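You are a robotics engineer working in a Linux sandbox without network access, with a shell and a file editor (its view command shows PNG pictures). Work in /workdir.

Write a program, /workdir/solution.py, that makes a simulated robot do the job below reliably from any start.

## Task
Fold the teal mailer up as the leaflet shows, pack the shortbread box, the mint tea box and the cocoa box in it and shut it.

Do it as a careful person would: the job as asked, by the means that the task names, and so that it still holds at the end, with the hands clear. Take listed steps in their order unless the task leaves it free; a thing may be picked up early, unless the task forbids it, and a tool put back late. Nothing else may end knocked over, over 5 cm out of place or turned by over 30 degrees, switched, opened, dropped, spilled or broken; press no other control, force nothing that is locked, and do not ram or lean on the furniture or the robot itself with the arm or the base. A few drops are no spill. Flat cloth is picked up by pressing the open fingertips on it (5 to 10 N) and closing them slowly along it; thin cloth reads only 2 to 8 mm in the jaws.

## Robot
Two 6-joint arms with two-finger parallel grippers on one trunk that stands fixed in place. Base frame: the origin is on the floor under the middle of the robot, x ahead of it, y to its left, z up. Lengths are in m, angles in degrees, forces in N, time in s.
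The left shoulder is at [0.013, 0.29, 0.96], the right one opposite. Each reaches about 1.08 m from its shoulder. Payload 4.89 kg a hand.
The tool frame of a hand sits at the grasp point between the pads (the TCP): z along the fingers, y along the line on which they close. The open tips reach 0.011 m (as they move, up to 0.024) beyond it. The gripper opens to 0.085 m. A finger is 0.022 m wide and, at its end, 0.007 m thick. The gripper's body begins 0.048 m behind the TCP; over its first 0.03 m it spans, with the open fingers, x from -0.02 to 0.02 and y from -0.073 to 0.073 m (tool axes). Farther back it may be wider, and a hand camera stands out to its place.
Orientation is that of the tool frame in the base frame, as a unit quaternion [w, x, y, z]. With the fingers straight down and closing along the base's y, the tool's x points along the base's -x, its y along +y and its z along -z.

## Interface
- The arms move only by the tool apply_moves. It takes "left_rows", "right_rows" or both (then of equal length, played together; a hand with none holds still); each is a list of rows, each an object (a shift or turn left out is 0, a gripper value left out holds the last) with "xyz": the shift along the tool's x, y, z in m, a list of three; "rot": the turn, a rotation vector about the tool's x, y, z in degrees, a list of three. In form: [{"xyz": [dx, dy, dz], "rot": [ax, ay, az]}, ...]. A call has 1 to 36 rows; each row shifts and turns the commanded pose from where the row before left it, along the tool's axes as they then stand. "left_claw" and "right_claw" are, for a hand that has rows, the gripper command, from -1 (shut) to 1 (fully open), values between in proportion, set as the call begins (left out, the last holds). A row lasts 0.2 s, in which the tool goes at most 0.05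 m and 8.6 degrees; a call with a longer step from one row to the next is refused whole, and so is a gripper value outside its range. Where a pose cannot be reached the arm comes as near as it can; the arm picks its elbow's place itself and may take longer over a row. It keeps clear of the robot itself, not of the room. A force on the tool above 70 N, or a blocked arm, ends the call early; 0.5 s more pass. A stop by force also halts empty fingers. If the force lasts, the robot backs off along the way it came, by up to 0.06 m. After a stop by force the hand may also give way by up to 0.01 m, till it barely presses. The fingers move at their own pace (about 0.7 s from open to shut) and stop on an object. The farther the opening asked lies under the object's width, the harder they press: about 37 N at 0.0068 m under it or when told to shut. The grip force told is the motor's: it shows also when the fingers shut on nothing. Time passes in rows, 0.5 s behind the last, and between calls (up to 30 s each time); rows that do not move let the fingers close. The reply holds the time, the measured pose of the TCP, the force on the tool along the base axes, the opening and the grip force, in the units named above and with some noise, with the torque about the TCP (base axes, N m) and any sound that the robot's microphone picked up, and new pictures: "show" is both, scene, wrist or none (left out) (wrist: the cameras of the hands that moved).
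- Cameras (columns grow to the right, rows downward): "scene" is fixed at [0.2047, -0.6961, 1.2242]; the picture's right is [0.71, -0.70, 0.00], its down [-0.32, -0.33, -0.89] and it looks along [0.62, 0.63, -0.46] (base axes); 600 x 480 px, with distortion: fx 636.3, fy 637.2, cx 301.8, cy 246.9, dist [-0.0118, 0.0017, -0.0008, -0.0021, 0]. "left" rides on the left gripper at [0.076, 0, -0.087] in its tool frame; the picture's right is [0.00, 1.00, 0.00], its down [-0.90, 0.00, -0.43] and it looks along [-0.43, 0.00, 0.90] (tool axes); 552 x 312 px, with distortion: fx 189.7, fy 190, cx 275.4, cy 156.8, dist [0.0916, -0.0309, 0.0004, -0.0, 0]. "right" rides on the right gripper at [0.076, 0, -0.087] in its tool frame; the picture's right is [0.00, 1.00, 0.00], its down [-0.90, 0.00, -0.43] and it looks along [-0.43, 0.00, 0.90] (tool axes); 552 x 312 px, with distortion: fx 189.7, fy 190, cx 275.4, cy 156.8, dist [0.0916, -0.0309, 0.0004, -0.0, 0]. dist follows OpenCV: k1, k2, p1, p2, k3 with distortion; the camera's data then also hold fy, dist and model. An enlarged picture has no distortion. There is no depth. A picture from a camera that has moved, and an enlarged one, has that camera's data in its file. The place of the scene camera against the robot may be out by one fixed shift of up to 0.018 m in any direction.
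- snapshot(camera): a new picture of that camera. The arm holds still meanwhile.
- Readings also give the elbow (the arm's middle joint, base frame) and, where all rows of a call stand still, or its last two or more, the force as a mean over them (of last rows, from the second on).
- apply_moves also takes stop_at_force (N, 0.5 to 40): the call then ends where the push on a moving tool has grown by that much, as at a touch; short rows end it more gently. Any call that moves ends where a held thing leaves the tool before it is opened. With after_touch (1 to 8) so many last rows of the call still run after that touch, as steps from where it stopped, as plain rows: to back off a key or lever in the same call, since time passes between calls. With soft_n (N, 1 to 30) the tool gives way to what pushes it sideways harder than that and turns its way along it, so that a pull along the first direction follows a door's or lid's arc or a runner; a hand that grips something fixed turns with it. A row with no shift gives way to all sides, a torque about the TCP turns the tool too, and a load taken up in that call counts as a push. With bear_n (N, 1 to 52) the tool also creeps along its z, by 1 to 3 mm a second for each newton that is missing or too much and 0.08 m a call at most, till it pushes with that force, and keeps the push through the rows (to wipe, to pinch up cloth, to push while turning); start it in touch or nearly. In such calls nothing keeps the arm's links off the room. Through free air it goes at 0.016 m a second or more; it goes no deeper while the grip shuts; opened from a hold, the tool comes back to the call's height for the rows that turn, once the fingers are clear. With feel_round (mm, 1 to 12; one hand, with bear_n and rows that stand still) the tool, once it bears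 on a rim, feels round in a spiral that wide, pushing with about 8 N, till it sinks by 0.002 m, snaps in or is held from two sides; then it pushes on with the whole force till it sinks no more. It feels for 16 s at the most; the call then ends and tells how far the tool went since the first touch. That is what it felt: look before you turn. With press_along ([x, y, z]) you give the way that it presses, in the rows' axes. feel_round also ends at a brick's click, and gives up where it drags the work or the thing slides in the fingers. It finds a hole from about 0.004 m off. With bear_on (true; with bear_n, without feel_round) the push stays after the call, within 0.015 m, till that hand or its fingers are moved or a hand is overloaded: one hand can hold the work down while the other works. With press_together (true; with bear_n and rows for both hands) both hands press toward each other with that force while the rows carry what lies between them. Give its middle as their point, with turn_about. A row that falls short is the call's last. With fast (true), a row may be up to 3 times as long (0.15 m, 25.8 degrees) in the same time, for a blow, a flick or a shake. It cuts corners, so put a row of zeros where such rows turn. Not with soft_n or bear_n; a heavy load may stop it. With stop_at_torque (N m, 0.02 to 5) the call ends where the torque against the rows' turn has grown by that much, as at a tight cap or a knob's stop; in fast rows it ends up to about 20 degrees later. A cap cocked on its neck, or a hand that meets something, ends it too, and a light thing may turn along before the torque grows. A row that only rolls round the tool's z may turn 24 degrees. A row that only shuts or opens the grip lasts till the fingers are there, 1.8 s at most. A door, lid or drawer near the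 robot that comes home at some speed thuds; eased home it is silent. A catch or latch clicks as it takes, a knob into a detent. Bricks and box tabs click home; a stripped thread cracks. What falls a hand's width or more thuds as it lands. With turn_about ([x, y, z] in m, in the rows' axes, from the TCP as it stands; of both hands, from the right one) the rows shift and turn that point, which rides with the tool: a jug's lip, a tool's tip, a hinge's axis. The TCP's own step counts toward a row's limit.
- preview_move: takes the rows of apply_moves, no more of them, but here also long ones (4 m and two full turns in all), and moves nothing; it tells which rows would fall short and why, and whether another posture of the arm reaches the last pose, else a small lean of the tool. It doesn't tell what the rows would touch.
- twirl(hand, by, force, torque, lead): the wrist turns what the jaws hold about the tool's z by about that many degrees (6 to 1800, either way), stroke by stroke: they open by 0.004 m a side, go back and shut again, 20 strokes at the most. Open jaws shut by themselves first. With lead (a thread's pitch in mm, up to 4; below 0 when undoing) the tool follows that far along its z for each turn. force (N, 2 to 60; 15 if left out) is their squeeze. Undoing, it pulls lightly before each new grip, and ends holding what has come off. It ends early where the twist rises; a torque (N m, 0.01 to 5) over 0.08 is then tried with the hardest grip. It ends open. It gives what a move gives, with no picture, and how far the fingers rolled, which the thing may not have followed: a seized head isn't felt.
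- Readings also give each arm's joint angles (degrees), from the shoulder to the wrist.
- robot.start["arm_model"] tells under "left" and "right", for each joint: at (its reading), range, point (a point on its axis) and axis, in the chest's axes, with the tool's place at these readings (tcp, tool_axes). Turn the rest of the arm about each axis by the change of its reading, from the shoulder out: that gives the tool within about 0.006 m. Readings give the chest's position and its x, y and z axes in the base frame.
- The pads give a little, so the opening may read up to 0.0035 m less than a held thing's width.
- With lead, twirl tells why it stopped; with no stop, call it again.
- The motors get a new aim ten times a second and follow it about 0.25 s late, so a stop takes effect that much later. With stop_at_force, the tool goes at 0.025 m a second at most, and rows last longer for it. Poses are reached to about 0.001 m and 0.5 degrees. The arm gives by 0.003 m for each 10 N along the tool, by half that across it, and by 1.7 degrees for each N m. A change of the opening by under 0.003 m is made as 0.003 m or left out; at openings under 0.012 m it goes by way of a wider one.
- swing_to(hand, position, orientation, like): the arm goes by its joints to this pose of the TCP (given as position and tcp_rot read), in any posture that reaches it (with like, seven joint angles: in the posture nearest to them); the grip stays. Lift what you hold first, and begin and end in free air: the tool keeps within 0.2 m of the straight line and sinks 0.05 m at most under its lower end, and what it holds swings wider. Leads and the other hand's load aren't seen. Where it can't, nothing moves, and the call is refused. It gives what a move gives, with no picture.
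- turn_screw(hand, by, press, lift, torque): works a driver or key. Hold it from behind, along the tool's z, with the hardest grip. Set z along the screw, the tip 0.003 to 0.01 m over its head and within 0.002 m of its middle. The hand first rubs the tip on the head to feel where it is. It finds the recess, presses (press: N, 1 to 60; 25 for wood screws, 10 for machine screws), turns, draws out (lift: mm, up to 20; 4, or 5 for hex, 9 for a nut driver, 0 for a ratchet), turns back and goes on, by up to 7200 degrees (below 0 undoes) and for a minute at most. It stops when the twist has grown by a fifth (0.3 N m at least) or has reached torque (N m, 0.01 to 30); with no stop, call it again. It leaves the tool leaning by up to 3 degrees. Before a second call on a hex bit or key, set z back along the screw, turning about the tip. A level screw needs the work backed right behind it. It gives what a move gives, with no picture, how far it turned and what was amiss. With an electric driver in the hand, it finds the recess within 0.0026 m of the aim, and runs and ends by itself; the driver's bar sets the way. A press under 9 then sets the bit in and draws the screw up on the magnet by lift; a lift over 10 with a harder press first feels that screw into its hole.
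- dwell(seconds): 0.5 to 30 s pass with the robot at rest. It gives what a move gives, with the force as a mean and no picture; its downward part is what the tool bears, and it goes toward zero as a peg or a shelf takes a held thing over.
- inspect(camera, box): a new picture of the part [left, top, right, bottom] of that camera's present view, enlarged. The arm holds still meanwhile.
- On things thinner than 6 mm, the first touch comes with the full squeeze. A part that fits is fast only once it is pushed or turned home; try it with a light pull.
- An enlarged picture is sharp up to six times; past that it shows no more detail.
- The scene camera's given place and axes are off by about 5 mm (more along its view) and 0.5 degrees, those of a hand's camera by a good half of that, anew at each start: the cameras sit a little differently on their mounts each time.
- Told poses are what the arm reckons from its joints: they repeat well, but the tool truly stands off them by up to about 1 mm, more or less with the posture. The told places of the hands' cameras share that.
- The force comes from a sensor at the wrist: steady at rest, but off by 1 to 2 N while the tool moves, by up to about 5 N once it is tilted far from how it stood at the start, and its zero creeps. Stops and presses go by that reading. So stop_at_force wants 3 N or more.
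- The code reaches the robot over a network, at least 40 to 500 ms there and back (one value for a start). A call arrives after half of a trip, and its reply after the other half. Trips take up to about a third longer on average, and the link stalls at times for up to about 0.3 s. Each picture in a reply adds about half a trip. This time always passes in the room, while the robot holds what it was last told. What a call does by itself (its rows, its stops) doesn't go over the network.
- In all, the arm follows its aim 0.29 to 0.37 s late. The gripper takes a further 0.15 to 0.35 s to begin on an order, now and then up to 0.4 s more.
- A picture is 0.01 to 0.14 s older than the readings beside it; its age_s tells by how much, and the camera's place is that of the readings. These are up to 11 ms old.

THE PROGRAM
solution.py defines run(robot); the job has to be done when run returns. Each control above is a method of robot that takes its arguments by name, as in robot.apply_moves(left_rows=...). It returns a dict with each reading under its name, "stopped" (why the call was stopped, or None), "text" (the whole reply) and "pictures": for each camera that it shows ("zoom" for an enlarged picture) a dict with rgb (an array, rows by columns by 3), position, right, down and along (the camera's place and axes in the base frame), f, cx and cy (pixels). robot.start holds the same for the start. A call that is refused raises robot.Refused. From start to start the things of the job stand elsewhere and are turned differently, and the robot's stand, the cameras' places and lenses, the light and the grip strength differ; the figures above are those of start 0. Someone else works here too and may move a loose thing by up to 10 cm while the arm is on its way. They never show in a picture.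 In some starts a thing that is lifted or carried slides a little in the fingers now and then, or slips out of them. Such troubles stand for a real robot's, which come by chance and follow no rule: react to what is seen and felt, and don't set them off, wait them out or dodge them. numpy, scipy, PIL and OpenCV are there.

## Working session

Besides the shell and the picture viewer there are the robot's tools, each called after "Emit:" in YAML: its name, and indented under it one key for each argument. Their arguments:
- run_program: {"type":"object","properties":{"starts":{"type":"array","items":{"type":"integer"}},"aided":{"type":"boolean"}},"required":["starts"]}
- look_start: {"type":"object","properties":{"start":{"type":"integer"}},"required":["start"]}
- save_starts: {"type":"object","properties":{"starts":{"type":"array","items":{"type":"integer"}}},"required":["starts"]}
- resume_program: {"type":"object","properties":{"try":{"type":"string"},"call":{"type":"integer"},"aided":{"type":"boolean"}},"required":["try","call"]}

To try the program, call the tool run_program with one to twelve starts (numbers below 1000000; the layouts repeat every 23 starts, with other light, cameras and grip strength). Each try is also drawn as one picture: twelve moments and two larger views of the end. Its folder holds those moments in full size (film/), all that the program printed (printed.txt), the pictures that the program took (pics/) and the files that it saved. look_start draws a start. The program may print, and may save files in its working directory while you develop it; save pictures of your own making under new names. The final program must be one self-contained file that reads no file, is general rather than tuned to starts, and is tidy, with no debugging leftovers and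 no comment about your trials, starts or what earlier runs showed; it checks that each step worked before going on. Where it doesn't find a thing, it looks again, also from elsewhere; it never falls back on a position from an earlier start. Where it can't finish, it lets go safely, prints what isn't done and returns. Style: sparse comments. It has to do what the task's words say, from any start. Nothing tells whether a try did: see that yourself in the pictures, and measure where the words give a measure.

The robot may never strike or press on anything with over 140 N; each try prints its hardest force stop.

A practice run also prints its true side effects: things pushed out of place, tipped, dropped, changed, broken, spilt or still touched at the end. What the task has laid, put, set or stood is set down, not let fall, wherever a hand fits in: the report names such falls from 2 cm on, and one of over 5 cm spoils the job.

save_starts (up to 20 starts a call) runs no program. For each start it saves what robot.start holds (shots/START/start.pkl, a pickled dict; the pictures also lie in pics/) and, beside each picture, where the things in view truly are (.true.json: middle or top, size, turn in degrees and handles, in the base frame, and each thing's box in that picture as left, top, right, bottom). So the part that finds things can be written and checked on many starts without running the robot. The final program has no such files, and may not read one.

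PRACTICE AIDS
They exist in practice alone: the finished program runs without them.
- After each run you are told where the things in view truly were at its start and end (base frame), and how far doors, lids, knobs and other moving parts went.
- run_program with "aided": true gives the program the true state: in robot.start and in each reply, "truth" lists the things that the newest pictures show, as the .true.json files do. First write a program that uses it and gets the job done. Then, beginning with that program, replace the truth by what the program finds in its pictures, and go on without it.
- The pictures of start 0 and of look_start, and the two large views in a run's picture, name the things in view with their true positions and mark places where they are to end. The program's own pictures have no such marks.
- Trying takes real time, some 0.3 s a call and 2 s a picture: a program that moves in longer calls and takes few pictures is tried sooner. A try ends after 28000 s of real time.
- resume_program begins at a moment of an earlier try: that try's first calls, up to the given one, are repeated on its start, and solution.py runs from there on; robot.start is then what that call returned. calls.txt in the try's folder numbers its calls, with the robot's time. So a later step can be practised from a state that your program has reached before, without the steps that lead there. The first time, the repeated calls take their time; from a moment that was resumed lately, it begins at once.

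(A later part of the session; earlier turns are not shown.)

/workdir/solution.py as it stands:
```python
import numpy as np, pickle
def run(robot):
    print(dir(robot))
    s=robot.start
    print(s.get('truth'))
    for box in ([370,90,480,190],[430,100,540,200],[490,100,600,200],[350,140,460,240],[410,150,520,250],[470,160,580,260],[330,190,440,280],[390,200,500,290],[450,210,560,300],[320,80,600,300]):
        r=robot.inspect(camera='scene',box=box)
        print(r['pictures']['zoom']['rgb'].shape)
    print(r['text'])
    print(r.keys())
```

View /workdir/v/m.png

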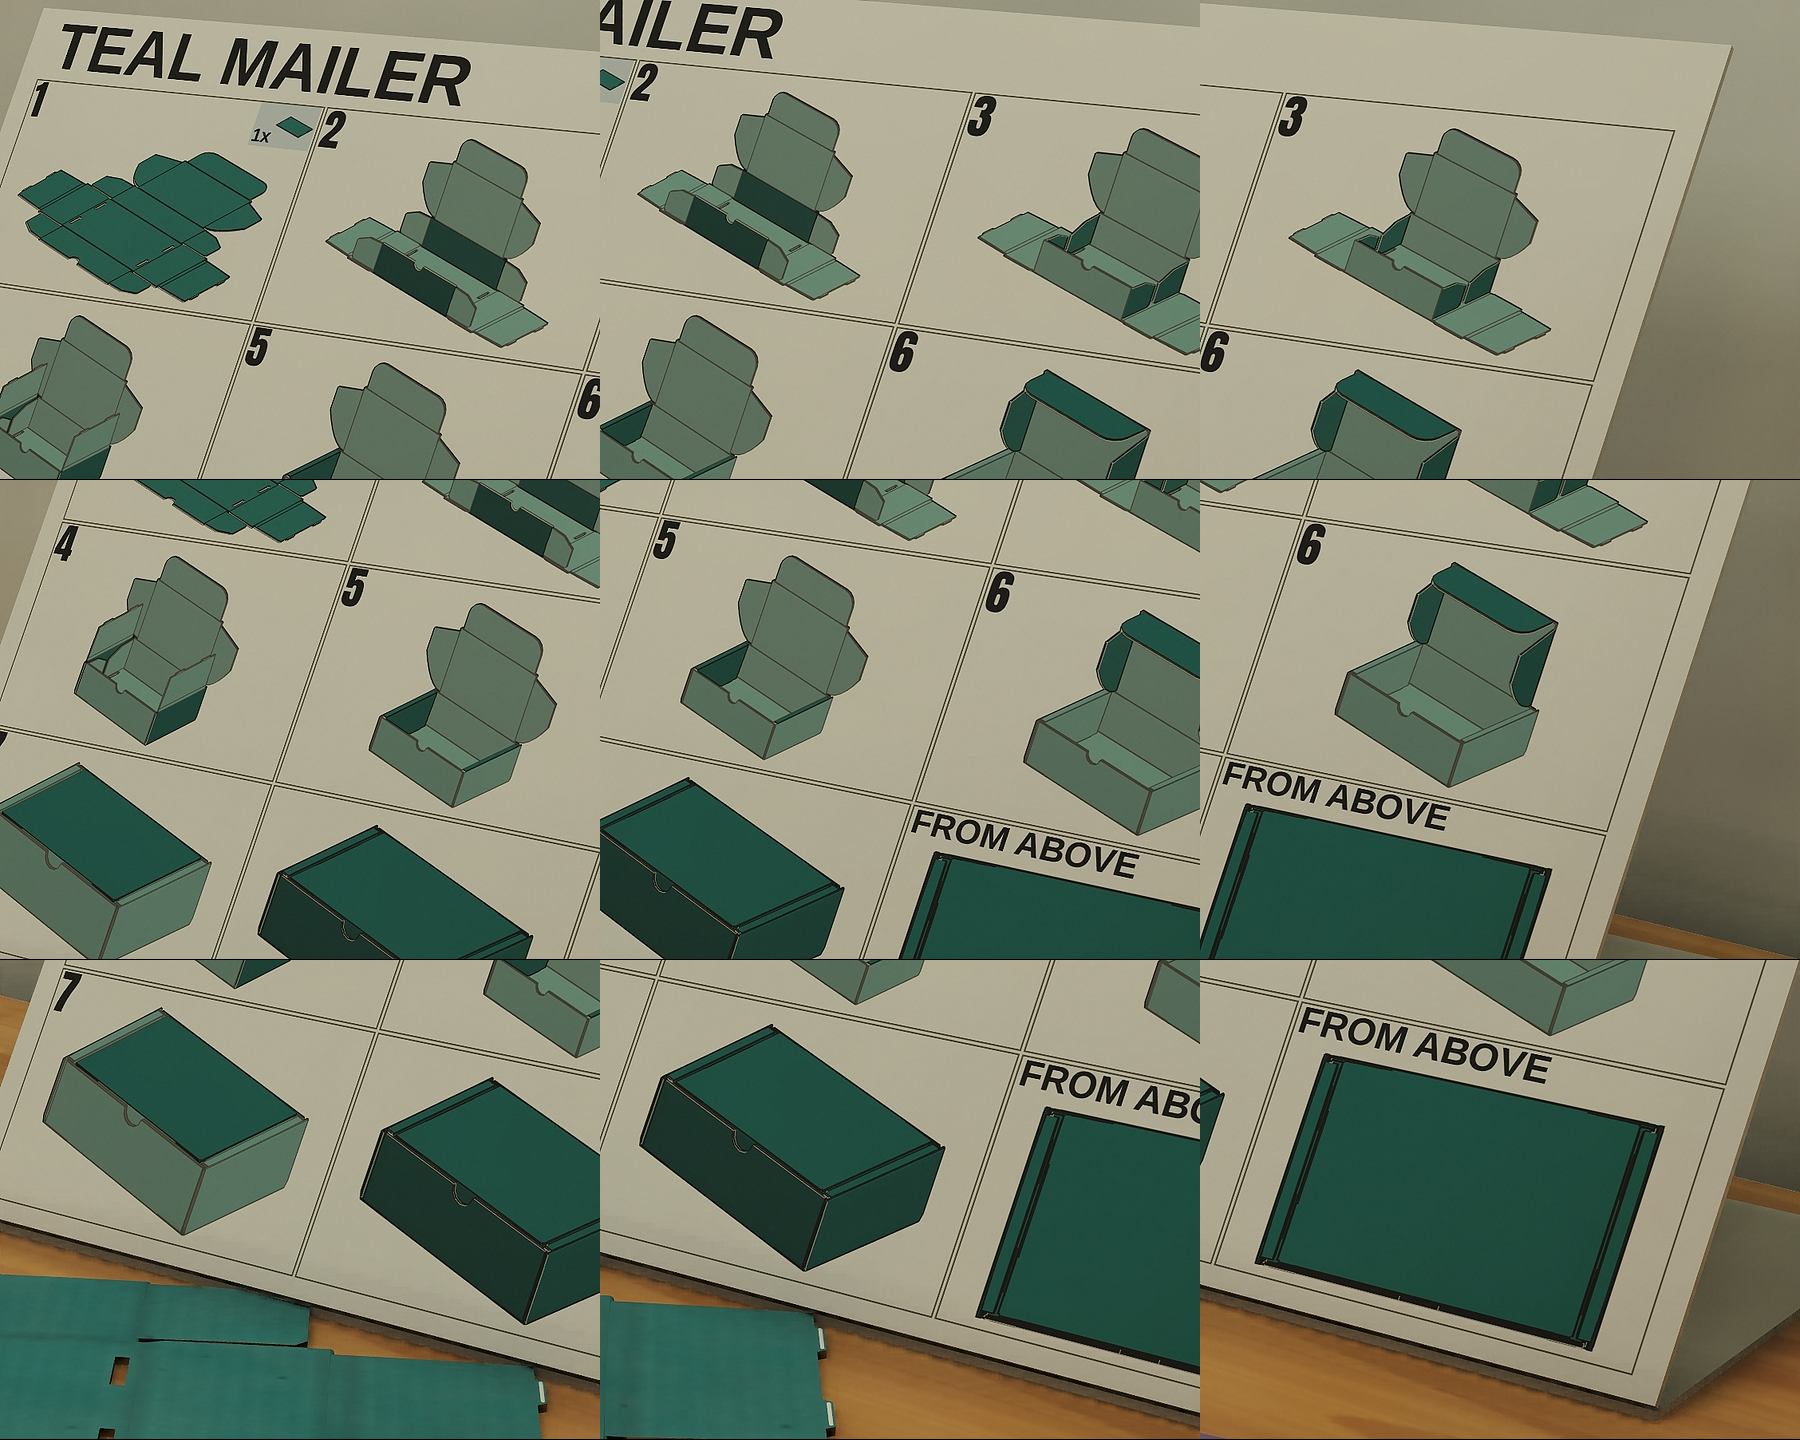

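```bash
cd /workdir; mkdir -p tools; cat > tools/geo.py <<'E'
import json,pickle,numpy as np,collections
D=collections.defaultdict(lambda:collections.defaultdict(list))
for s in range(20):
    T={}
    for c in ['scene','left','right']:
        for t in json.load(open(f'shots/{s}/pics/000_{c}.true.json'))['things']: T[t['name']]=t
    m=T['teal mailer'];a=np.radians(m['yaw']);R=np.array([[np.cos(a),np.sin(a),0],[-np.sin(a),np.cos(a),0],[0,0,1]]);c=np.array(m['centre'])
    for n,t in T.items():
        if 'moves' in t:
            D[n]['c'].append(R@(np.array(t['centre'])-c));D[n]['p'].append(R@(np.array(t['pivot'])-c));D[n]['a'].append(R@np.array(t['axis']))
            if 'handles' in t: D[n]['h'].append(R@(np.array(t['handles'][0])-c))
np.set_printoptions(precision=1,suppress=True)
for n in sorted(D): print(n,len(D[n]['c']),{k:(np.mean(v,0)*(1000 if k!='a' else 1)) for k,v in D[n].items()})
E
python3 tools/geo.py; python3 -c "
from PIL import Image
W=Image.new('RGB',(1800,1440))
for i in range(9,18):
    W.paste(Image.open(f'shots/{i}/pics/000_scene.png'),(600*(i%3),480*((i-9)//3)))
W.resize((1350,1080)).save('v/m.png')
"
```

```text
teal mailer back wall 10 {'c': array([-0.4, 88.5,  0. ]), 'p': array([-0.2, 58.9,  0. ]), 'a': array([1., 0., 0.])}
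teal mailer front wall 15 {'c': array([ -0.1, -88.3,   0. ]), 'p': array([ -0.1, -58.9,   0. ]), 'a': array([-1.,  0.,  0.])}
teal mailer left back ear 13 {'c': array([-116. ,   87.2,    0. ]), 'p': array([-89.8,  89.2,   0. ]), 'a': array([0., 1., 0.]), 'h': array([-137. ,   83.2,    0. ])}
teal mailer left front ear 16 {'c': array([-116. ,  -87.3,    0. ]), 'p': array([-89.9, -89.3,   0. ]), 'a': array([-0.,  1.,  0.]), 'h': array([-136.9,  -83.2,    0. ])}
teal mailer left inner wall 16 {'c': array([-188.2,    0.1,    0. ]), 'p': array([-159.1,   -0.1,    0. ]), 'a': array([0., 1., 0.]), 'h': array([-209.4,    0.1,    0. ])}
teal mailer left lid wing 11 {'c': array([-103.8,  176.2,    0. ]), 'p': array([-82.1, 173.6,   0. ]), 'a': array([0., 1., 0.]), 'h': array([-124.2,  188.9,    0. ])}
teal mailer left outer wall 17 {'c': array([-123. ,   -0.1,    0. ]), 'p': array([-93.2,  -0.1,   0. ]), 'a': array([0., 1., 0.])}
teal mailer left wall top 16 {'c': array([-155.9,    0.2,    0. ]), 'p': array([-152.2,    0. ,    0. ]), 'a': array([0., 1., 0.])}
teal mailer lid 10 {'c': array([ -0.3, 175.3,   0. ]), 'p': array([ -0.2, 117.9,   0. ]), 'a': array([1., 0., 0.])}
teal mailer right back ear 12 {'c': array([115.9,  87.3,   0. ]), 'p': array([89.8, 89.5,  0. ]), 'a': array([ 0., -1.,  0.]), 'h': array([136.9,  83.5,   0. ])}
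teal mailer right front ear 17 {'c': array([116. , -87.2,   0. ]), 'p': array([ 89.9, -89.2,   0. ]), 'a': array([-0., -1.,  0.]), 'h': array([137. , -83.3,   0. ])}
teal mailer right inner wall 14 {'c': array([188.2,  -0. ,   0.1]), 'p': array([159.2,   0. ,   0.1]), 'a': array([ 0., -1.,  0.]), 'h': array([209.5,  -0.1,   0.1])}
teal mailer right lid wing 9 {'c': array([103.4, 176.8,   0.1]), 'p': array([ 81.8, 173.8,   0. ]), 'a': array([ 0., -1.,  0.]), 'h': array([123.5, 189.1,   0.1])}
teal mailer right outer wall 17 {'c': array([123. ,   0.1,   0.1]), 'p': array([93.4,  0. ,  0. ]), 'a': array([ 0., -1.,  0.])}
teal mailer right wall top 15 {'c': array([156. ,  -0.1,   0.1]), 'p': array([152.2,   0. ,   0.1]), 'a': array([ 0., -1.,  0.])}
teal mailer tuck flap 7 {'c': array([ -0.7, 258.5,   0. ]), 'p': array([ -0.5, 232.2,   0. ]), 'a': array([1., 0., 0.]), 'h': array([ -0.5, 276.6,   0. ])}
```

View /workdir/v/m.png

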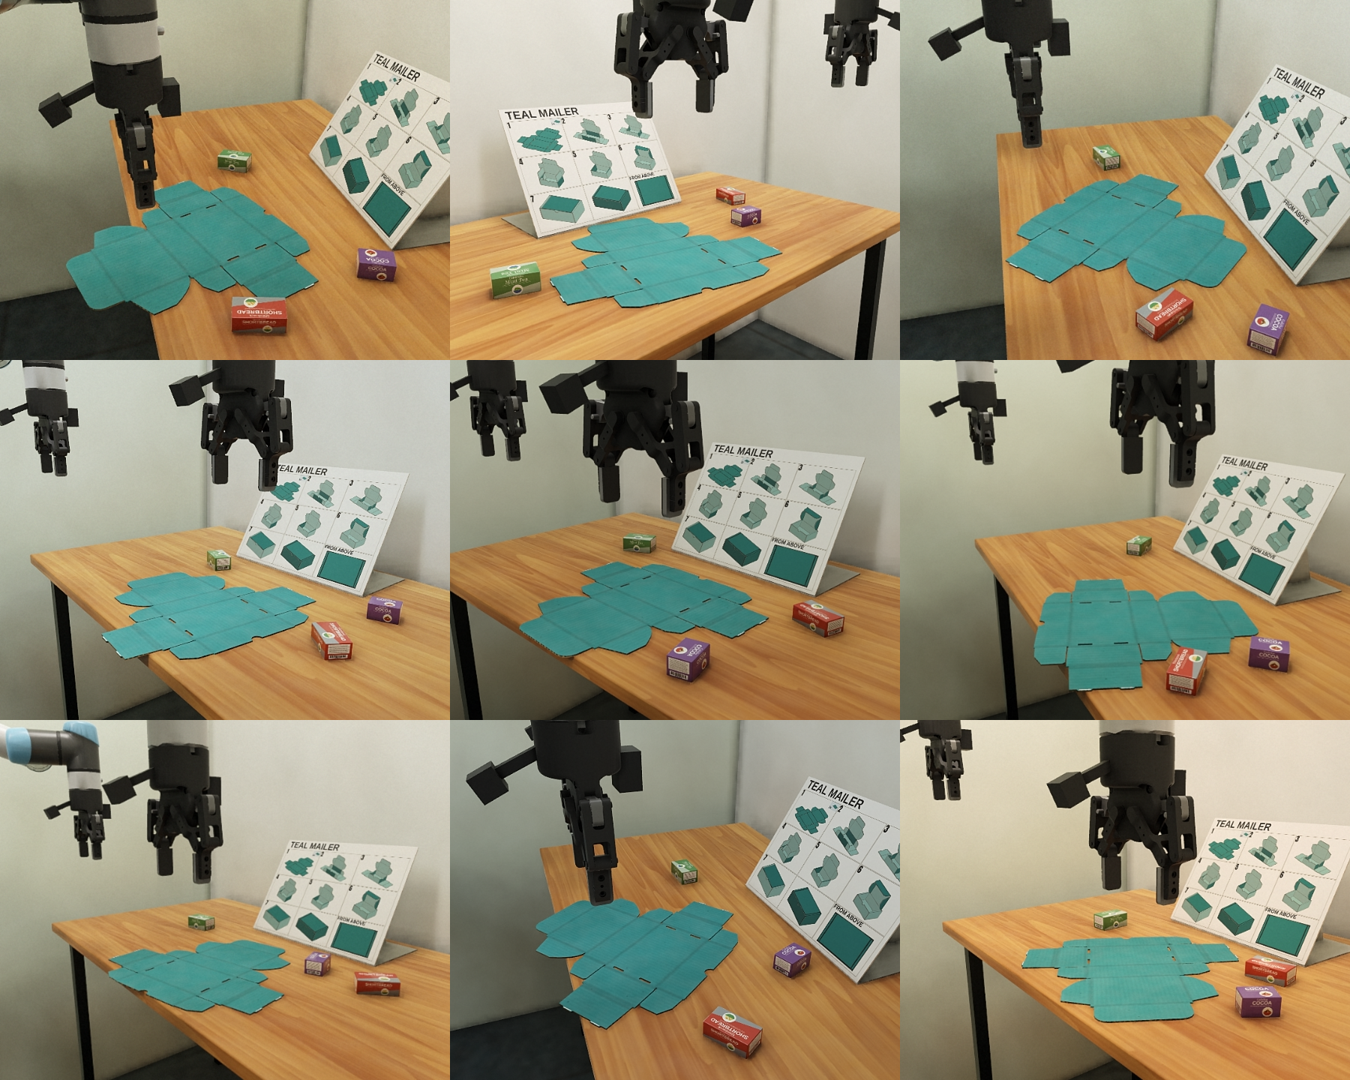

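```bash
cd /workdir; cat > tools/cam.py <<'E'
import numpy as np, cv2, json, pickle
def project(pic,P):
    d=np.asarray(P,float)-np.asarray(pic['position'])
    z=d@np.asarray(pic['along']);zz=np.where(z>1e-3,z,np.nan)
    x=d@np.asarray(pic['right'])/zz;y=d@np.asarray(pic['down'])/zz
    if pic.get('dist') is not None:
        k1,k2,p1,p2,k3=pic['dist'];r2=x*x+y*y
        bad=r2>3.2
        s=1+k1*r2+k2*r2*r2+k3*r2**3
        x,y=x*s+2*p1*x*y+p2*(r2+2*x*x),y*s+p1*(r2+2*y*y)+2*p2*x*y
        x=np.where(bad,np.nan,x)
    return np.stack([pic['f']*x+pic['cx'],pic.get('fy',pic['f'])*y+pic['cy']],-1)
def ortho(pic,o,ex,ey,w,h):
    u,v=np.meshgrid(np.arange(w),np.arange(h))
    P=np.asarray(o)+u[...,None]*np.asarray(ex)+v[...,None]*np.asarray(ey)
    uv=np.nan_to_num(project(pic,P),nan=-10).astype(np.float32)
    return cv2.remap(pic['rgb'],uv[...,0],uv[...,1],cv2.INTER_LINEAR)
def load(path):
    p=json.load(open(path.replace('.png','.json')));p['rgb']=cv2.imread(path)[...,::-1].copy();return p
def save(path,rgb): cv2.imwrite(path,np.ascontiguousarray(rgb[...,::-1]))
E
cat > /tmp/a.py <<'E'
import sys;sys.path.insert(0,'tools')
from cam import *
rows=[]
ims=[]
for s in range(20):
    st=pickle.load(open(f'shots/{s}/start.pkl','rb'))
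    r=0.004
    im=ortho(st['pictures']['scene'],[1.4,0.7,0.74],[0,-r,0],[-r,0,0],380,250)
    for x in np.arange(0.5,1.4,0.1):
        v=int(round((1.4-x)/r));cv2.line(im,(0,v),(12,v),(255,0,0),1);cv2.putText(im,f'{x:.1f}',(14,v+3),0,0.3,(255,0,0))
    for y in np.arange(-0.8,0.7,0.2):
        u=int(round((0.7-y)/r));cv2.line(im,(u,240),(u,250),(255,0,0),1);cv2.putText(im,f'{y:.1f}',(u-8,238),0,0.3,(255,0,0))
    cv2.putText(im,str(s),(50,20),0,0.6,(255,255,0),2)
    ims.append(im)
save('v/m.png',np.vstack([np.hstack(ims[i*4:i*4+4]) for i in range(5)]))
E
python3 /tmp/a.py
```

```text
(no output)
```

View /workdir/v/m.png

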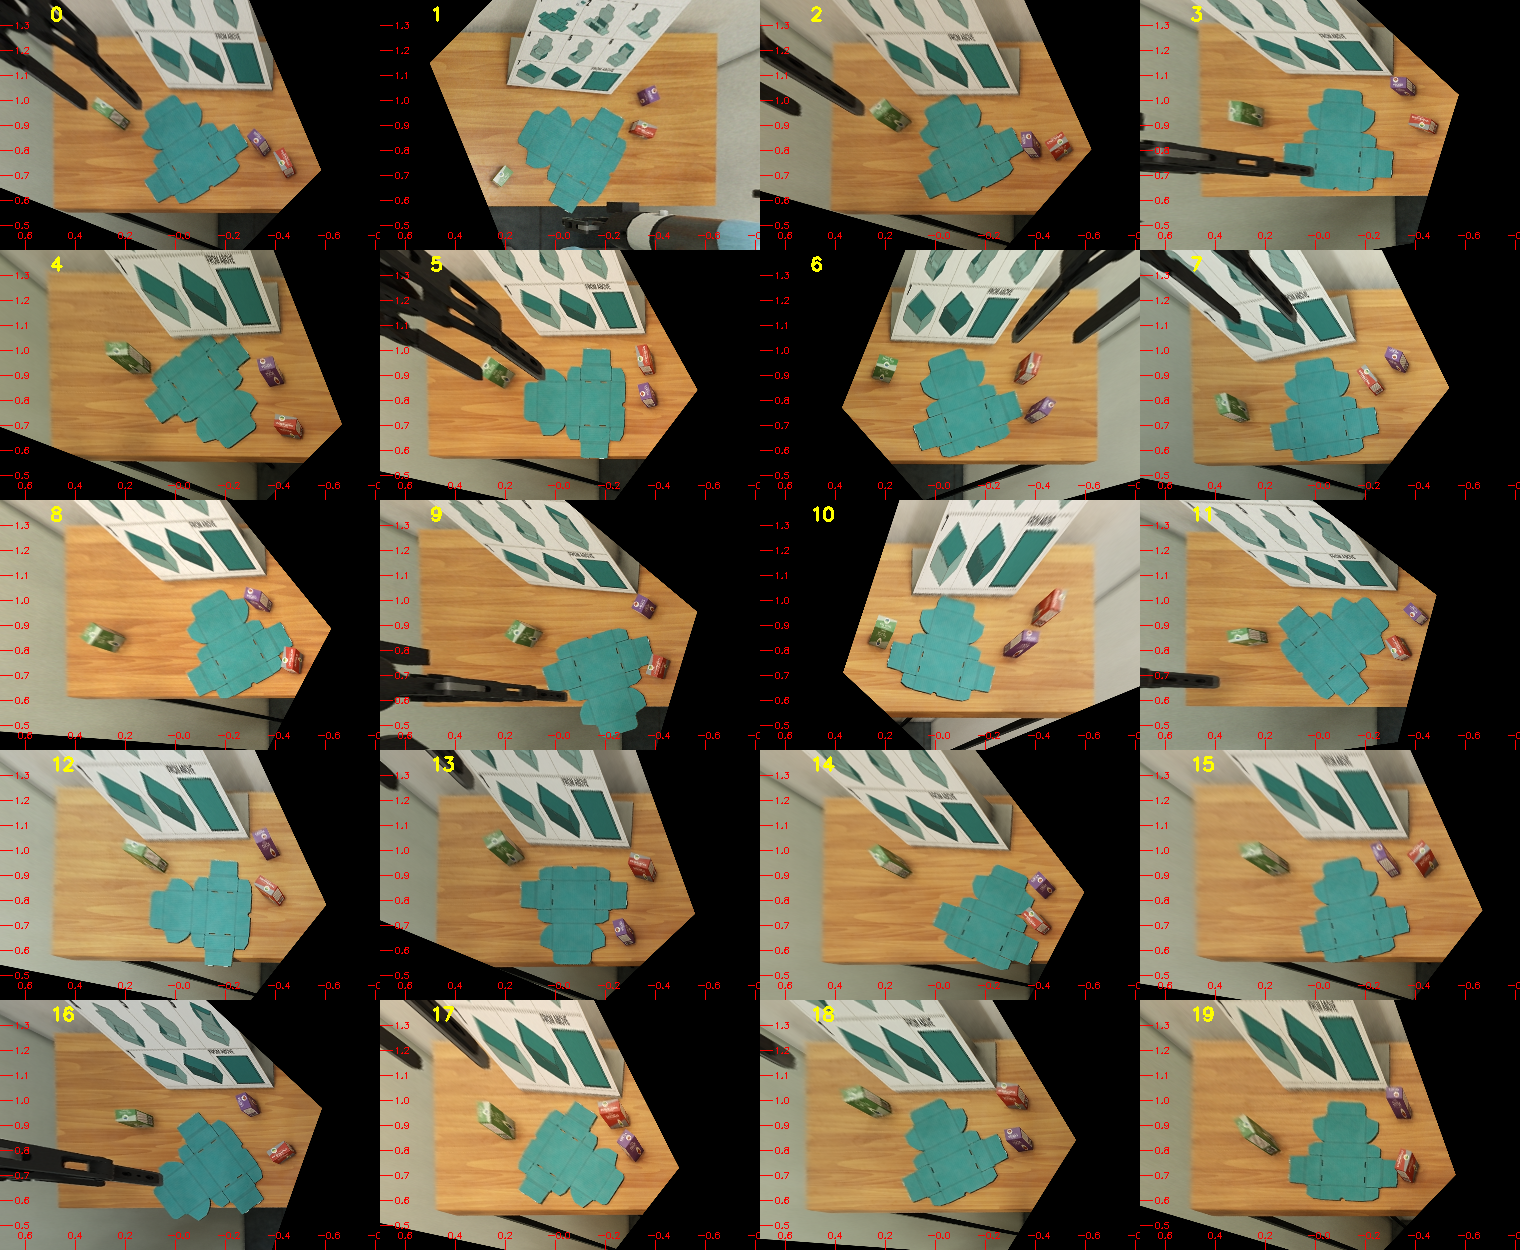

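```bash
cd /workdir; mkdir -p dev; cat > dev/base.py <<'E'
import numpy as np, cv2, pickle, time
from scipy.spatial.transform import Rotation as Rot
np.set_printoptions(precision=4,suppress=True,linewidth=160)
def V(*a): return np.array(a,float)
def unit(v): v=np.asarray(v,float); return v/np.linalg.norm(v)
def rotm(axis,deg): return Rot.from_rotvec(unit(axis)*np.radians(deg)).as_matrix()
def pose(p,R):
    T=np.eye(4);T[:3,:3]=R;T[:3,3]=p;return T
def axes(z,x=None,y=None):
    z=unit(z)
    if x is not None:
        x=unit(np.asarray(x,float)-z*np.dot(x,z));y=np.cross(z,x)
    else:
        y=unit(np.asarray(y,float)-z*np.dot(y,z));x=np.cross(y,z)
    return np.column_stack([x,y,z])
def interp(A,B,t):
    rv=Rot.from_matrix(A[:3,:3].T@B[:3,:3]).as_rotvec()
    return pose(A[:3,3]+(B[:3,3]-A[:3,3])*t,A[:3,:3]@Rot.from_rotvec(rv*t).as_matrix())
def dist(A,B):
    return np.linalg.norm(A[:3,3]-B[:3,3]),np.degrees(Rot.from_matrix(A[:3,:3].T@B[:3,:3]).magnitude())
H=('left','right')
class Bot:
    def __init__(s,robot):
        s.r=robot;s.last=dict(robot.start);s.T={}
        s.cmd={h:s.meas(h) for h in H};s.note(robot.start)
    def note(s,r):
        s.last.update(r)
        for t in r.get('truth') or []: s.T[t['name'].replace('teal mailer ','')]=t
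    def meas(s,h):
        q=s.last[h+'_tcp_rot'];return pose(s.last[h+'_position'],Rot.from_quat([*q[1:],q[0]]).as_matrix())
    def force(s,h): return np.array(s.last[h+'_ft_force'])
    def go(s,left=None,right=None,step=0.04,turn=8.0,wait=0,claws={},**kw):
        goals={h:(g if isinstance(g,list) else [g]) for h,g in (('left',left),('right',right)) if g is not None}
        n=max(len(g) for g in goals.values())
        seq={h:[s.cmd[h]] for h in goals}
        for i in range(n):
            A={h:seq[h][-1] for h in goals};B={h:g[min(i,len(g)-1)] for h,g in goals.items()}
            k=max(1,*[int(np.ceil(max(dist(A[h],B[h])[0]/step,dist(A[h],B[h])[1]/turn)-1e-6)) for h in goals])
            for h in goals: seq[h]+=[interp(A[h],B[h],(j+1)/k) for j in range(k)]
        for h in goals: seq[h]+=[seq[h][-1]]*wait
        N=len(next(iter(seq.values())))-1
        show=kw.pop('show',None)
        for a in range(0,N,36):
            b=min(N,a+36);args=dict(kw)
            for h in goals:
                rows=[]
                for i in range(a,b):
                    D=np.linalg.inv(seq[h][i])@seq[h][i+1]
                    rows.append({'xyz':D[:3,3].tolist(),'rot':np.degrees(Rot.from_matrix(D[:3,:3]).as_rotvec()).tolist()})
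                args[h+'_rows']=rows
                if h in claws: args[h+'_claw']=claws[h]
            if show and b==N: args['show']=show
            r=s.r.apply_moves(**args);s.note(r)
            for h in goals: s.cmd[h]=s.meas(h) if (r['stopped'] or 'bear_n' in kw or 'soft_n' in kw) else seq[h][b]
            if r['stopped']: print('STOPPED',r['stopped']);break
        return r
    def claw(s,h,w,n=1):
        return s.go(**{h:s.cmd[h]},wait=n-1,claws={h:float(np.clip(w/0.0425-1,-1,1))})
    def snap(s,cam='scene'):
        r=s.r.snapshot(camera=cam);s.note(r);return r['pictures'][cam]
    def zoom(s,cam,box):
        r=s.r.inspect(camera=cam,box=[int(v) for v in box]);s.note(r);return r['pictures']['zoom']
    def mailer(s):
        m=s.T['teal mailer'];return pose([m['centre'][0],m['centre'][1],0.74],rotm([0,0,1],m['yaw']))
    def angles(s):
        return {k:v['now'] for k,v in s.T.items() if 'now' in v and abs(v['now'])>0.5}
    def st(s,tag=''):
        print(tag,'t',s.last['time_s'],*[f"| {h[0]} err {np.round((s.meas(h)[:3,3]-s.cmd[h][:3,3])*1000,1)} F {s.force(h)} w {s.last[h+'_grip_width']}" for h in H])
DOWN=axes([0,0,-1],x=[-1,0,0])
E
cat > dev/e1.py <<'E'
def run(robot):
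    b=Bot(robot);M=b.mailer()
    b.go(left=pose([0.5,0.35,1.05],DOWN),right=pose([0.6,-0.4,1.05],DOWN));b.st()
    print(b.last['text'])
    # camera straight down, fingers at the far side
    R=DOWN@rotm([0,1,0],25.5)
    for cx,cy in [(-0.15,0.0),(0.15,0),(0,0.2),(0,-0.03)]:
        c=(M@V(cx,cy,0,1))[:3]+V(0,0,0.25)
        r=b.go(right=pose(c-R@V(0.076,0,-0.087)+V(0.06,0,0),R),wait=1,show='wrist');b.st()
        print(r['pictures']['right']['along'])
        for box in ([186,60,276,150],[276,60,366,150],[186,0,366,160],[130,0,420,220]):
            b.zoom('right',box)
    b.snap()
    # grippers, seen by the scene camera
    b.go(right=pose([0.65,-0.3,0.85],DOWN));b.snap()
    for w in (0.06,0.04,0.02,0.0):
        b.claw('right',w);b.st(w)
    b.snap()
    print(b.last['text'])
E
cat > mk.sh <<'E'
#!/bin/bash
cd /workdir; for f in "$@"; do cat dev/$f.py; done > solution.py; python3 -c "import ast;ast.parse(open('solution.py').read())"
E
chmod +x mk.sh; ./mk.sh base e1
```

```text
(no output)
```

Emit:
run_program:
  starts: [19]
  aided: true

```text
start 19: the program ran to its end; ended at 35 s after 29 calls; force stops 0; side effects: none; picture: runs/003_start19/film.png
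truly, at the start (base frame, m): teal mailer middle [0.722, -0.105, 0.741], turned -92.0 degrees; shortbread box middle [0.722, -0.377, 0.755], turned -18.0 degrees; teal mailer inside top [0.726, -0.106, 0.743], turned -92.0 degrees; mint tea box middle [0.832, 0.192, 0.758], turned 29.0 degrees; cocoa box middle [0.965, -0.348, 0.757], turned -90.0 degrees; teal mailer right inner wall middle [0.714, -0.293, 0.741], turned to 0.0 degrees (shut 90.0, open 0.0); teal mailer right wall top middle [0.716, -0.261, 0.741], turned to 0.0 degrees (shut 90.0, open 0.0); teal mailer right front ear middle [0.63, -0.218, 0.741], turned to -0.0 degrees (shut 90.0, open 0.0); teal mailer right outer wall middle [0.717, -0.228, 0.741], turned to -0.0 degrees (shut 90.0, open 0.0); teal mailer left front ear middle [0.64, 0.014, 0.741], turned to -0.0 degrees (shut 90.0, open 0.0); teal mailer left inner wall middle [0.73, 0.083, 0.741], turned to 0.0 degrees (shut 90.0, open 0.0); teal mailer left wall top middle [0.729, 0.05, 0.741], turned to 0.0 degrees (shut 90.0, open 0.0); teal mailer right back ear middle [0.804, -0.225, 0.741], turned to 0.0 degrees (shut 90.0, open 0.0); teal mailer left outer wall middle [0.727, 0.018, 0.741], turned to -0.0 degrees (shut 90.0, open 0.0); teal mailer front wall middle [0.634, -0.102, 0.741], turned to 0.0 degrees (shut 90.0, open 0.0); teal mailer right lid wing middle [0.894, -0.216, 0.741], turned to 0.0 degrees (shut 90.0, open 0.0)
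truly, at the end (base frame, m): teal mailer middle [0.722, -0.105, 0.741], turned -92.0 degrees; shortbread box middle [0.722, -0.377, 0.755], turned -18.0 degrees; teal mailer inside top [0.726, -0.106, 0.743], turned -92.0 degrees; mint tea box middle [0.832, 0.192, 0.758], turned 29.0 degrees; cocoa box middle [0.965, -0.348, 0.757], turned -90.0 degrees; teal mailer right inner wall middle [0.714, -0.293, 0.741], turned to 0.0 degrees (shut 90.0, open 0.0); teal mailer right front ear middle [0.63, -0.218, 0.741], turned to -0.0 degrees (shut 90.0, open 0.0); teal mailer right wall top middle [0.716, -0.261, 0.741], turned to 0.0 degrees (shut 90.0, open 0.0); teal mailer right outer wall middle [0.717, -0.228, 0.741], turned to -0.0 degrees (shut 90.0, open 0.0); teal mailer front wall middle [0.634, -0.102, 0.741], turned to 0.0 degrees (shut 90.0, open 0.0); teal mailer right back ear middle [0.804, -0.225, 0.741], turned to 0.0 degrees (shut 90.0, open 0.0)
truly, parts that move: teal mailer right inner wall turns from 90 (shut) to 0 (open) degrees: 0 at the start, 0 to 0 on the way, 0 at the end; teal mailer right wall top turns from 90 (shut) to 0 (open) degrees: 0 at the start, 0 to 0 on the way, 0 at the end; teal mailer right front ear turns from 90 (shut) to 0 (open) degrees: -0 at the start, -0 to -0 on the way, -0 at the end; teal mailer right outer wall turns from 90 (shut) to 0 (open) degrees: -0 at the start, -0 to -0 on the way, -0 at the end; teal mailer left front ear turns from 90 (shut) to 0 (open) degrees: -0 at the start, -0 to -0 on the way, -0 at the end; teal mailer left inner wall turns from 90 (shut) to 0 (open) degrees: 0 at the start, 0 to 0 on the way, 0 at the end; teal mailer left wall top turns from 90 (shut) to 0 (open) degrees: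 0 at the start, 0 to 0 on the way, 0 at the end; teal mailer right back ear turns from 90 (shut) to 0 (open) degrees: 0 at the start, 0 to 0 on the way, 0 at the end
 t 1.8 | l err [-0.9  0.5  0.2] F [ 0.8  0.5 -0.2] w 0.0853 | r err [ 0.3 -0.2  0. ] F [1.1 0.6 0.1] w 0.0853
time_s: 1.8
left_position: [0.4991, 0.3505, 1.0502]
left_tcp_rot: [0.001, 0.0, 1.0, -0.002]
left_ft_force: [0.8, 0.5, -0.2]
left_wrist_torque: [-0.07, 0.11, 0.01]
left_grip_width: 0.0853
left_grasp_force: 0.0
left_joint angles: [-8.7, -7.9, 0.0, 111.0, 103.1, 89.7, -8.7]
left_elbow: [0.003, 0.4041, 1.3811]
right_position: [0.6003, -0.4002, 1.05]
right_tcp_rot: [0.001, 0.0, 1.0, 0.0]
right_ft_force: [1.1, 0.6, 0.1]
right_wrist_torque: [-0.08, 0.17, -0.01]
right_grip_width: 0.0853
right_grasp_force: 0.0
right_joint angles: [-12.3, 5.7, 0.0, 97.7, 103.5, 90.0, -12.3]
right_elbow: [0.103, -0.4222, 1.383]
left joints allow a turn about the tool's z of: [160.0, -180.0]
right joints allow a turn about the tool's z of: [180.0, -160.0]
chest position: [-0.0, 0.0001, 0.9601]
chest axes: [[1.0, 0.0001, 0.0], [-0.0001, 1.0, 0.0], [0.0, 0.0, 1.0]]
 t 5.3 | l err [ 0.1  0.4 -0.3] F [0.7 0.8 0.3] w 0.0853 | r err [-38.8 -77.4  29.3] F [ 1.8  2.1 -0.5] w 0.0853
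[ 0.0822 -0.003  -0.9966]
 t 11.0 | l err [ 0.  -0.2 -0.1] F [ 0.5 -0.6 -0.1] w 0.0853 | r err [-38.8 -78.3  28.6] F [ 2.3  1.6 -0.5] w 0.0853
[ 0.0807 -0.0005 -0.9968]
 t 15.6 | l err [-0.3  0.3  0. ] F [ 0.5 -0.3  0.5] w 0.0853 | r err [-159.  -160.2   35.1] F [ 2.   1.  -0.2] w 0.0853
[ 0.0838 -0.0011 -0.9965]
 t 21.0 | l err [-0.2  0.1 -0.1] F [ 1.  -0.2  0.5] w 0.0853 | r err [-157.9 -159.9   15.4] F [ 2.1  1.4 -0.2] w 0.0853
[ 0.0869 -0.0009 -0.9963]
0.06 t 29.1 | l err [-0.3  0.   0.1] F [0.8 0.2 0.3] w 0.0853 | r err [-155.2 -160.3    4.1] F [ 0.7 -0.1  0.7] w 0.0603
0.04 t 30.8 | l err [-0.3  0.   0. ] F [1.  0.4 0.3] w 0.0853 | r err [-155.2 -160.3    4.1] F [0.6 0.1 0.6] w 0.0405
0.02 t 32.7 | l err [-0.3  0.   0. ] F [0.7 0.3 0.4] w 0.0853 | r err [-155.2 -160.2    4.5] F [0.6 0.1 0.4] w 0.0204
0.0 t 34.3 | l err [-0.3  0.   0. ] F [0.8 0.4 0.6] w 0.0853 | r err [-155.3 -160.2    4.4] F [ 0.8 -0.1  0.4] w 0.0
taken
```

```bash
cd /workdir; d=$(ls -d runs/* | tail -1); ls $d/pics | grep png | tr '\n' ' '; cat $d/calls.txt | tr '\n' ';'
```

```text
000_left.png 000_right.png 000_scene.png 002_right.png 004_zoom.png 005_zoom.png 006_zoom.png 007_zoom.png 008_right.png 010_zoom.png 011_zoom.png 012_zoom.png 013_zoom.png 014_right.png 015_zoom.png 017_zoom.png 018_zoom.png 019_zoom.png 020_right.png 021_zoom.png 023_zoom.png 024_zoom.png 025_zoom.png 026_scene.png 028_scene.png 034_scene.png 1 1.8 s apply_moves;2 5.3 s apply_moves;3 6.0 s inspect;4 6.7 s inspect;5 7.3 s inspect;6 7.9 s inspect;7 11.0 s apply_moves;8 11.6 s inspect;9 12.2 s inspect;10 12.8 s inspect;11 13.5 s inspect;12 15.6 s apply_moves;13 16.3 s inspect;14 16.9 s inspect;15 17.5 s inspect;16 18.2 s inspect;17 21.0 s apply_moves;18 21.7 s inspect;19 22.4 s inspect;20 23.0 s inspect;21 23.6 s inspect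;22 24.3 s snapshot;23 26.7 s apply_moves;24 27.1 s snapshot;25 29.1 s apply_moves;26 30.8 s apply_moves;27 32.7 s apply_moves;28 34.3 s apply_moves;29 34.7 s snapshot;
```

```bash
cd /workdir; cat > /tmp/a.py <<'E'
import pickle,numpy as np
from scipy.spatial.transform import Rotation as Rot
np.set_printoptions(precision=4,suppress=True,linewidth=160)
for s in (0,1,5):
  st=pickle.load(open(f'shots/{s}/start.pkl','rb'))
  for h in ('left','right'):
    m=st['arm_model'][h]
    T=np.eye(4);out=[]
    def screw(p,a,deg):
        R=Rot.from_rotvec(np.array(a)/np.linalg.norm(a)*np.radians(deg)).as_matrix();X=np.eye(4);X[:3,:3]=R;X[:3,3]=p-R@p;return X
    for i in (0,1,3,4,5,6):
        p=np.array(m['point'][i]);a=np.array(m['axis'][i])
        print(s,h,i,T[:3,:3]@p+T[:3,3],T[:3,:3]@a)
        T=T@screw(p,a,-m['at'][i])
    print(T[:3,:3]@m['tcp']+T[:3,3],(T[:3,:3]@np.array(m['tool_axes']).T).round(3).tolist())
E
python3 /tmp/a.py | head -28; python3 -c "
from PIL import Image
d='runs/003_start19/pics/'
W=Image.new('RGB',(1800,960))
for i,f in enumerate(['002_right','007_zoom','004_zoom','026_scene','028_scene','034_scene']):
    im=Image.open(d+f+'.png');print(im.size);W.paste(im,(600*(i%3),480*(i//3)))
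W.save('v/m.png')
"
```

```text
0 left 0 [0.06 0.42 0.  ] [ 0.  0. -1.]
0 left 1 [0.06  0.282 0.   ] [-0.  1.  0.]
0 left 3 [0.06  0.413 0.425] [-0.  1.  0.]
0 left 4 [0.06   0.4129 0.817 ] [ 0. -1.  0.]
0 left 5 [0.0599 0.286  0.817 ] [ 1.      0.     -0.0001]
0 left 6 [0.1599 0.186  0.817 ] [-0.  1.  0.]
[0.1599 0.044  0.817 ] [[-1.0, -0.0, 0.0], [-0.0, 0.0, -1.0], [0.0, -1.0, -0.0]]
0 right 0 [ 0.06 -0.42  0.  ] [0. 0. 1.]
0 right 1 [ 0.06   -0.2821  0.    ] [0.0001 1.     0.    ]
0 right 3 [ 0.0599 -0.413   0.425 ] [0.0001 1.     0.    ]
0 right 4 [ 0.0598 -0.413   0.817 ] [-0.0001 -1.      0.    ]
0 right 5 [ 0.0599 -0.286   0.817 ] [-1.      0.0001 -0.    ]
0 right 6 [ 0.1599 -0.186   0.817 ] [0.0001 1.     0.    ]
[ 0.1599 -0.0439  0.817 ] [[-1.0, -0.0, 0.0], [0.0, -0.0, 1.0], [-0.0, 1.0, 0.0]]
1 left 0 [0.06 0.42 0.  ] [ 0.  0. -1.]
1 left 1 [0.06  0.282 0.   ] [-0.0001  1.      0.    ]
1 left 3 [0.06  0.413 0.425] [-0.0001  1.     -0.    ]
1 left 4 [0.0601 0.413  0.8169] [ 0.0001 -1.      0.    ]
1 left 5 [0.0601 0.286  0.8169] [ 1.      0.0001 -0.0001]
1 left 6 [0.1601 0.186  0.817 ] [-0.0001  1.     -0.0001]
[0.1602 0.044  0.8169] [[-1.0, -0.0, 0.0], [-0.0, -0.0, -1.0], [0.0, -1.0, 0.0]]
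1 right 0 [ 0.06 -0.42  0.  ] [0. 0. 1.]
1 right 1 [ 0.0599 -0.282   0.    ] [-0.0001  1.      0.    ]
1 right 3 [ 0.0601 -0.4129  0.425 ] [-0.0001  1.     -0.    ]
1 right 4 [ 0.06  -0.413  0.817] [ 0.0001 -1.      0.    ]
1 right 5 [ 0.06  -0.286  0.817] [-1.     -0.0001  0.    ]
1 right 6 [ 0.16  -0.186  0.817] [-0.      1.     -0.0001]
[ 0.16  -0.044  0.817] [[-1.0, 0.0, -0.0], [-0.0, 0.0, 1.0], [0.0, 1.0, -0.0]]
(552, 312)
(552, 315)
(552, 315)
(600, 480)
(600, 480)
(600, 480)
```

View /workdir/v/m.png

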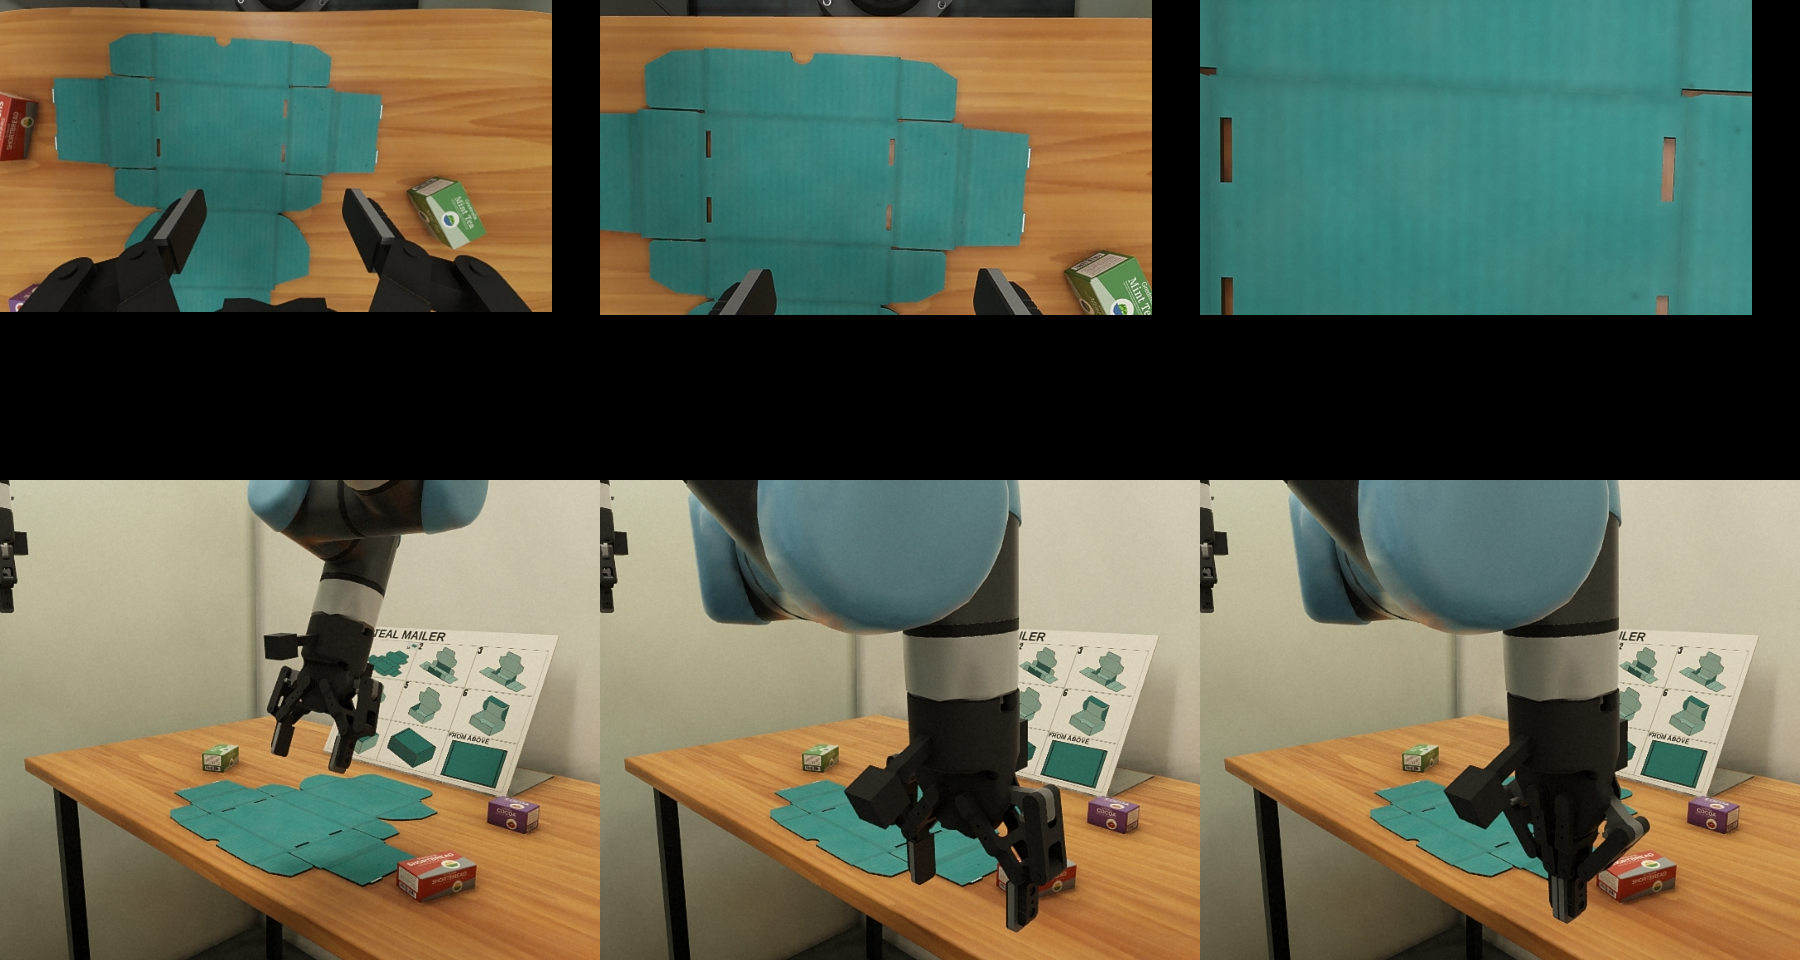

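```bash
cd /workdir; cat >> dev/base.py <<'E'
LO=V(-170,-95,2,-66,-170,-175);HI=V(170,112,164,273,170,175)
MIR=np.diag([1.,-1,1])
def ik(h,T,flip=False):
    """joint angles and the points shoulder, elbow, wrist1, wrist2, wrist3"""
    p,R=T[:3,3],T[:3,:3]
    if h=='left': p,R=MIR@p,MIR@R@MIR
    S=V(0.06,-0.42,0.96);z=R[:,2];w=p-0.242*z-S
    r=np.hypot(w[0],w[1])
    if r<0.14: return None
    q1=np.arctan2(w[1],w[0])-np.arcsin(0.134/r)
    A=rotm([0,0,1],np.degrees(q1));zl=A.T@z;wl=A.T@w
    q5=np.arccos(np.clip(zl[1],-1,1))*(-1 if flip else 1)
    s=np.sin(q5)
    if abs(s)<1e-6: return None
    ph=np.arctan2(-zl[0]/s,-zl[2]/s)
    u=V(np.cos(ph),0,-np.sin(ph));w1=wl-0.1*u
    d=np.hypot(w1[0],w1[2]);c=(d*d-0.425**2-0.392**2)/(2*0.425*0.392)
    if abs(c)>1: return None
    q3=np.arccos(c);q2=np.arctan2(w1[0],w1[2])-np.arctan2(0.392*np.sin(q3),0.425+0.392*np.cos(q3))
    q4=(np.degrees(q2+q3-ph)+76)%360-76
    B=A@rotm([0,1,0],np.degrees(ph))@rotm([-1,0,0],np.degrees(q5))
    x=B.T@R[:,0];q6=np.arctan2(x[2],-x[0])
    q=V(np.degrees(q1),np.degrees(q2),np.degrees(q3),q4,np.degrees(q5),np.degrees(q6))
    pts=np.array([V(0,0.138,0),V(0.425*np.sin(q2),0.138,0.425*np.cos(q2)),V(0.425*np.sin(q2),0.007,0.425*np.cos(q2)),V(w1[0],0.007,w1[2]),w1,wl])@A.T+S
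    if h=='left': pts=pts@MIR
    return q,pts
E
cat > /tmp/a.py <<'E'
exec(open('dev/base.py').read())
for s in (0,1):
  st=pickle.load(open(f'shots/{s}/start.pkl','rb'))
  for h in H:
    q=st[h+'_tcp_rot'];T=pose(st[h+'_position'],Rot.from_quat([*q[1:],q[0]]).as_matrix())
    a=ik(h,T);print(a[0],st[h+'_joint angles'],a[1][2],st[h+'_elbow'])
for x in np.arange(0.5,1.0,0.05):
    print(f'{x:.2f}',[int(ik('right',pose([x,y,0.76],DOWN)) is not None) for y in np.arange(0.3,-0.6,-0.1)])
E
python3 /tmp/a.py; for g in egl osmesa; do MUJOCO_GL=$g python3 -c "
import mujoco
m=mujoco.MjModel.from_xml_string('<mujoco><worldbody><geom size=\"1\"/></worldbody></mujoco>');r=mujoco.Renderer(m);print('ok')" 2>&1 | tail -1; done
```

```text
[ 20.0931  12.6864  91.7193 104.4057  90.      20.0931] [20.1, 12.7, 0.0, 91.7, 104.4, 90.0, 20.1] [0.1453 0.3814 1.3746] [0.1449, 0.381, 1.3751]
[ -1.5398  -2.0574 107.0679 105.0104  90.      -1.5398] [-1.6, -2.1, 0.0, 107.1, 105.0, 90.0, -1.6] [ 0.0449 -0.4126  1.3847] [0.0448, -0.413, 1.3851]
[ 20.758   12.632   88.0727 100.7047  90.      20.758 ] [20.8, 12.6, 0.0, 88.0, 100.7, 90.0, 20.8] [0.1444 0.3805 1.3747] [0.145, 0.38, 1.3749]
[-15.2177   9.1202  96.1327 105.2529  90.     -15.2177] [-15.2, 9.1, 0.0, 96.1, 105.2, 90.0, -15.2] [ 0.1268 -0.4309  1.3796] [0.127, -0.4309, 1.3801]
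0.50 [1, 1, 1, 1, 1, 1, 1, 1, 1]
0.55 [1, 1, 1, 1, 1, 1, 1, 1, 1]
0.60 [1, 1, 1, 1, 1, 1, 1, 1, 1]
0.65 [0, 1, 1, 1, 1, 1, 1, 1, 1]
0.70 [0, 1, 1, 1, 1, 1, 1, 1, 1]
0.75 [0, 0, 1, 1, 1, 1, 1, 1, 1]
0.80 [0, 0, 1, 1, 1, 1, 1, 1, 1]
0.85 [0, 0, 0, 1, 1, 1, 1, 1, 1]
0.90 [0, 0, 0, 0, 1, 1, 1, 1, 1]
0.95 [0, 0, 0, 0, 0, 1, 1, 1, 1]
AttributeError: 'NoneType' object has no attribute 'eglQueryString'
AttributeError: 'NoneType' object has no attribute 'glGetError'
```

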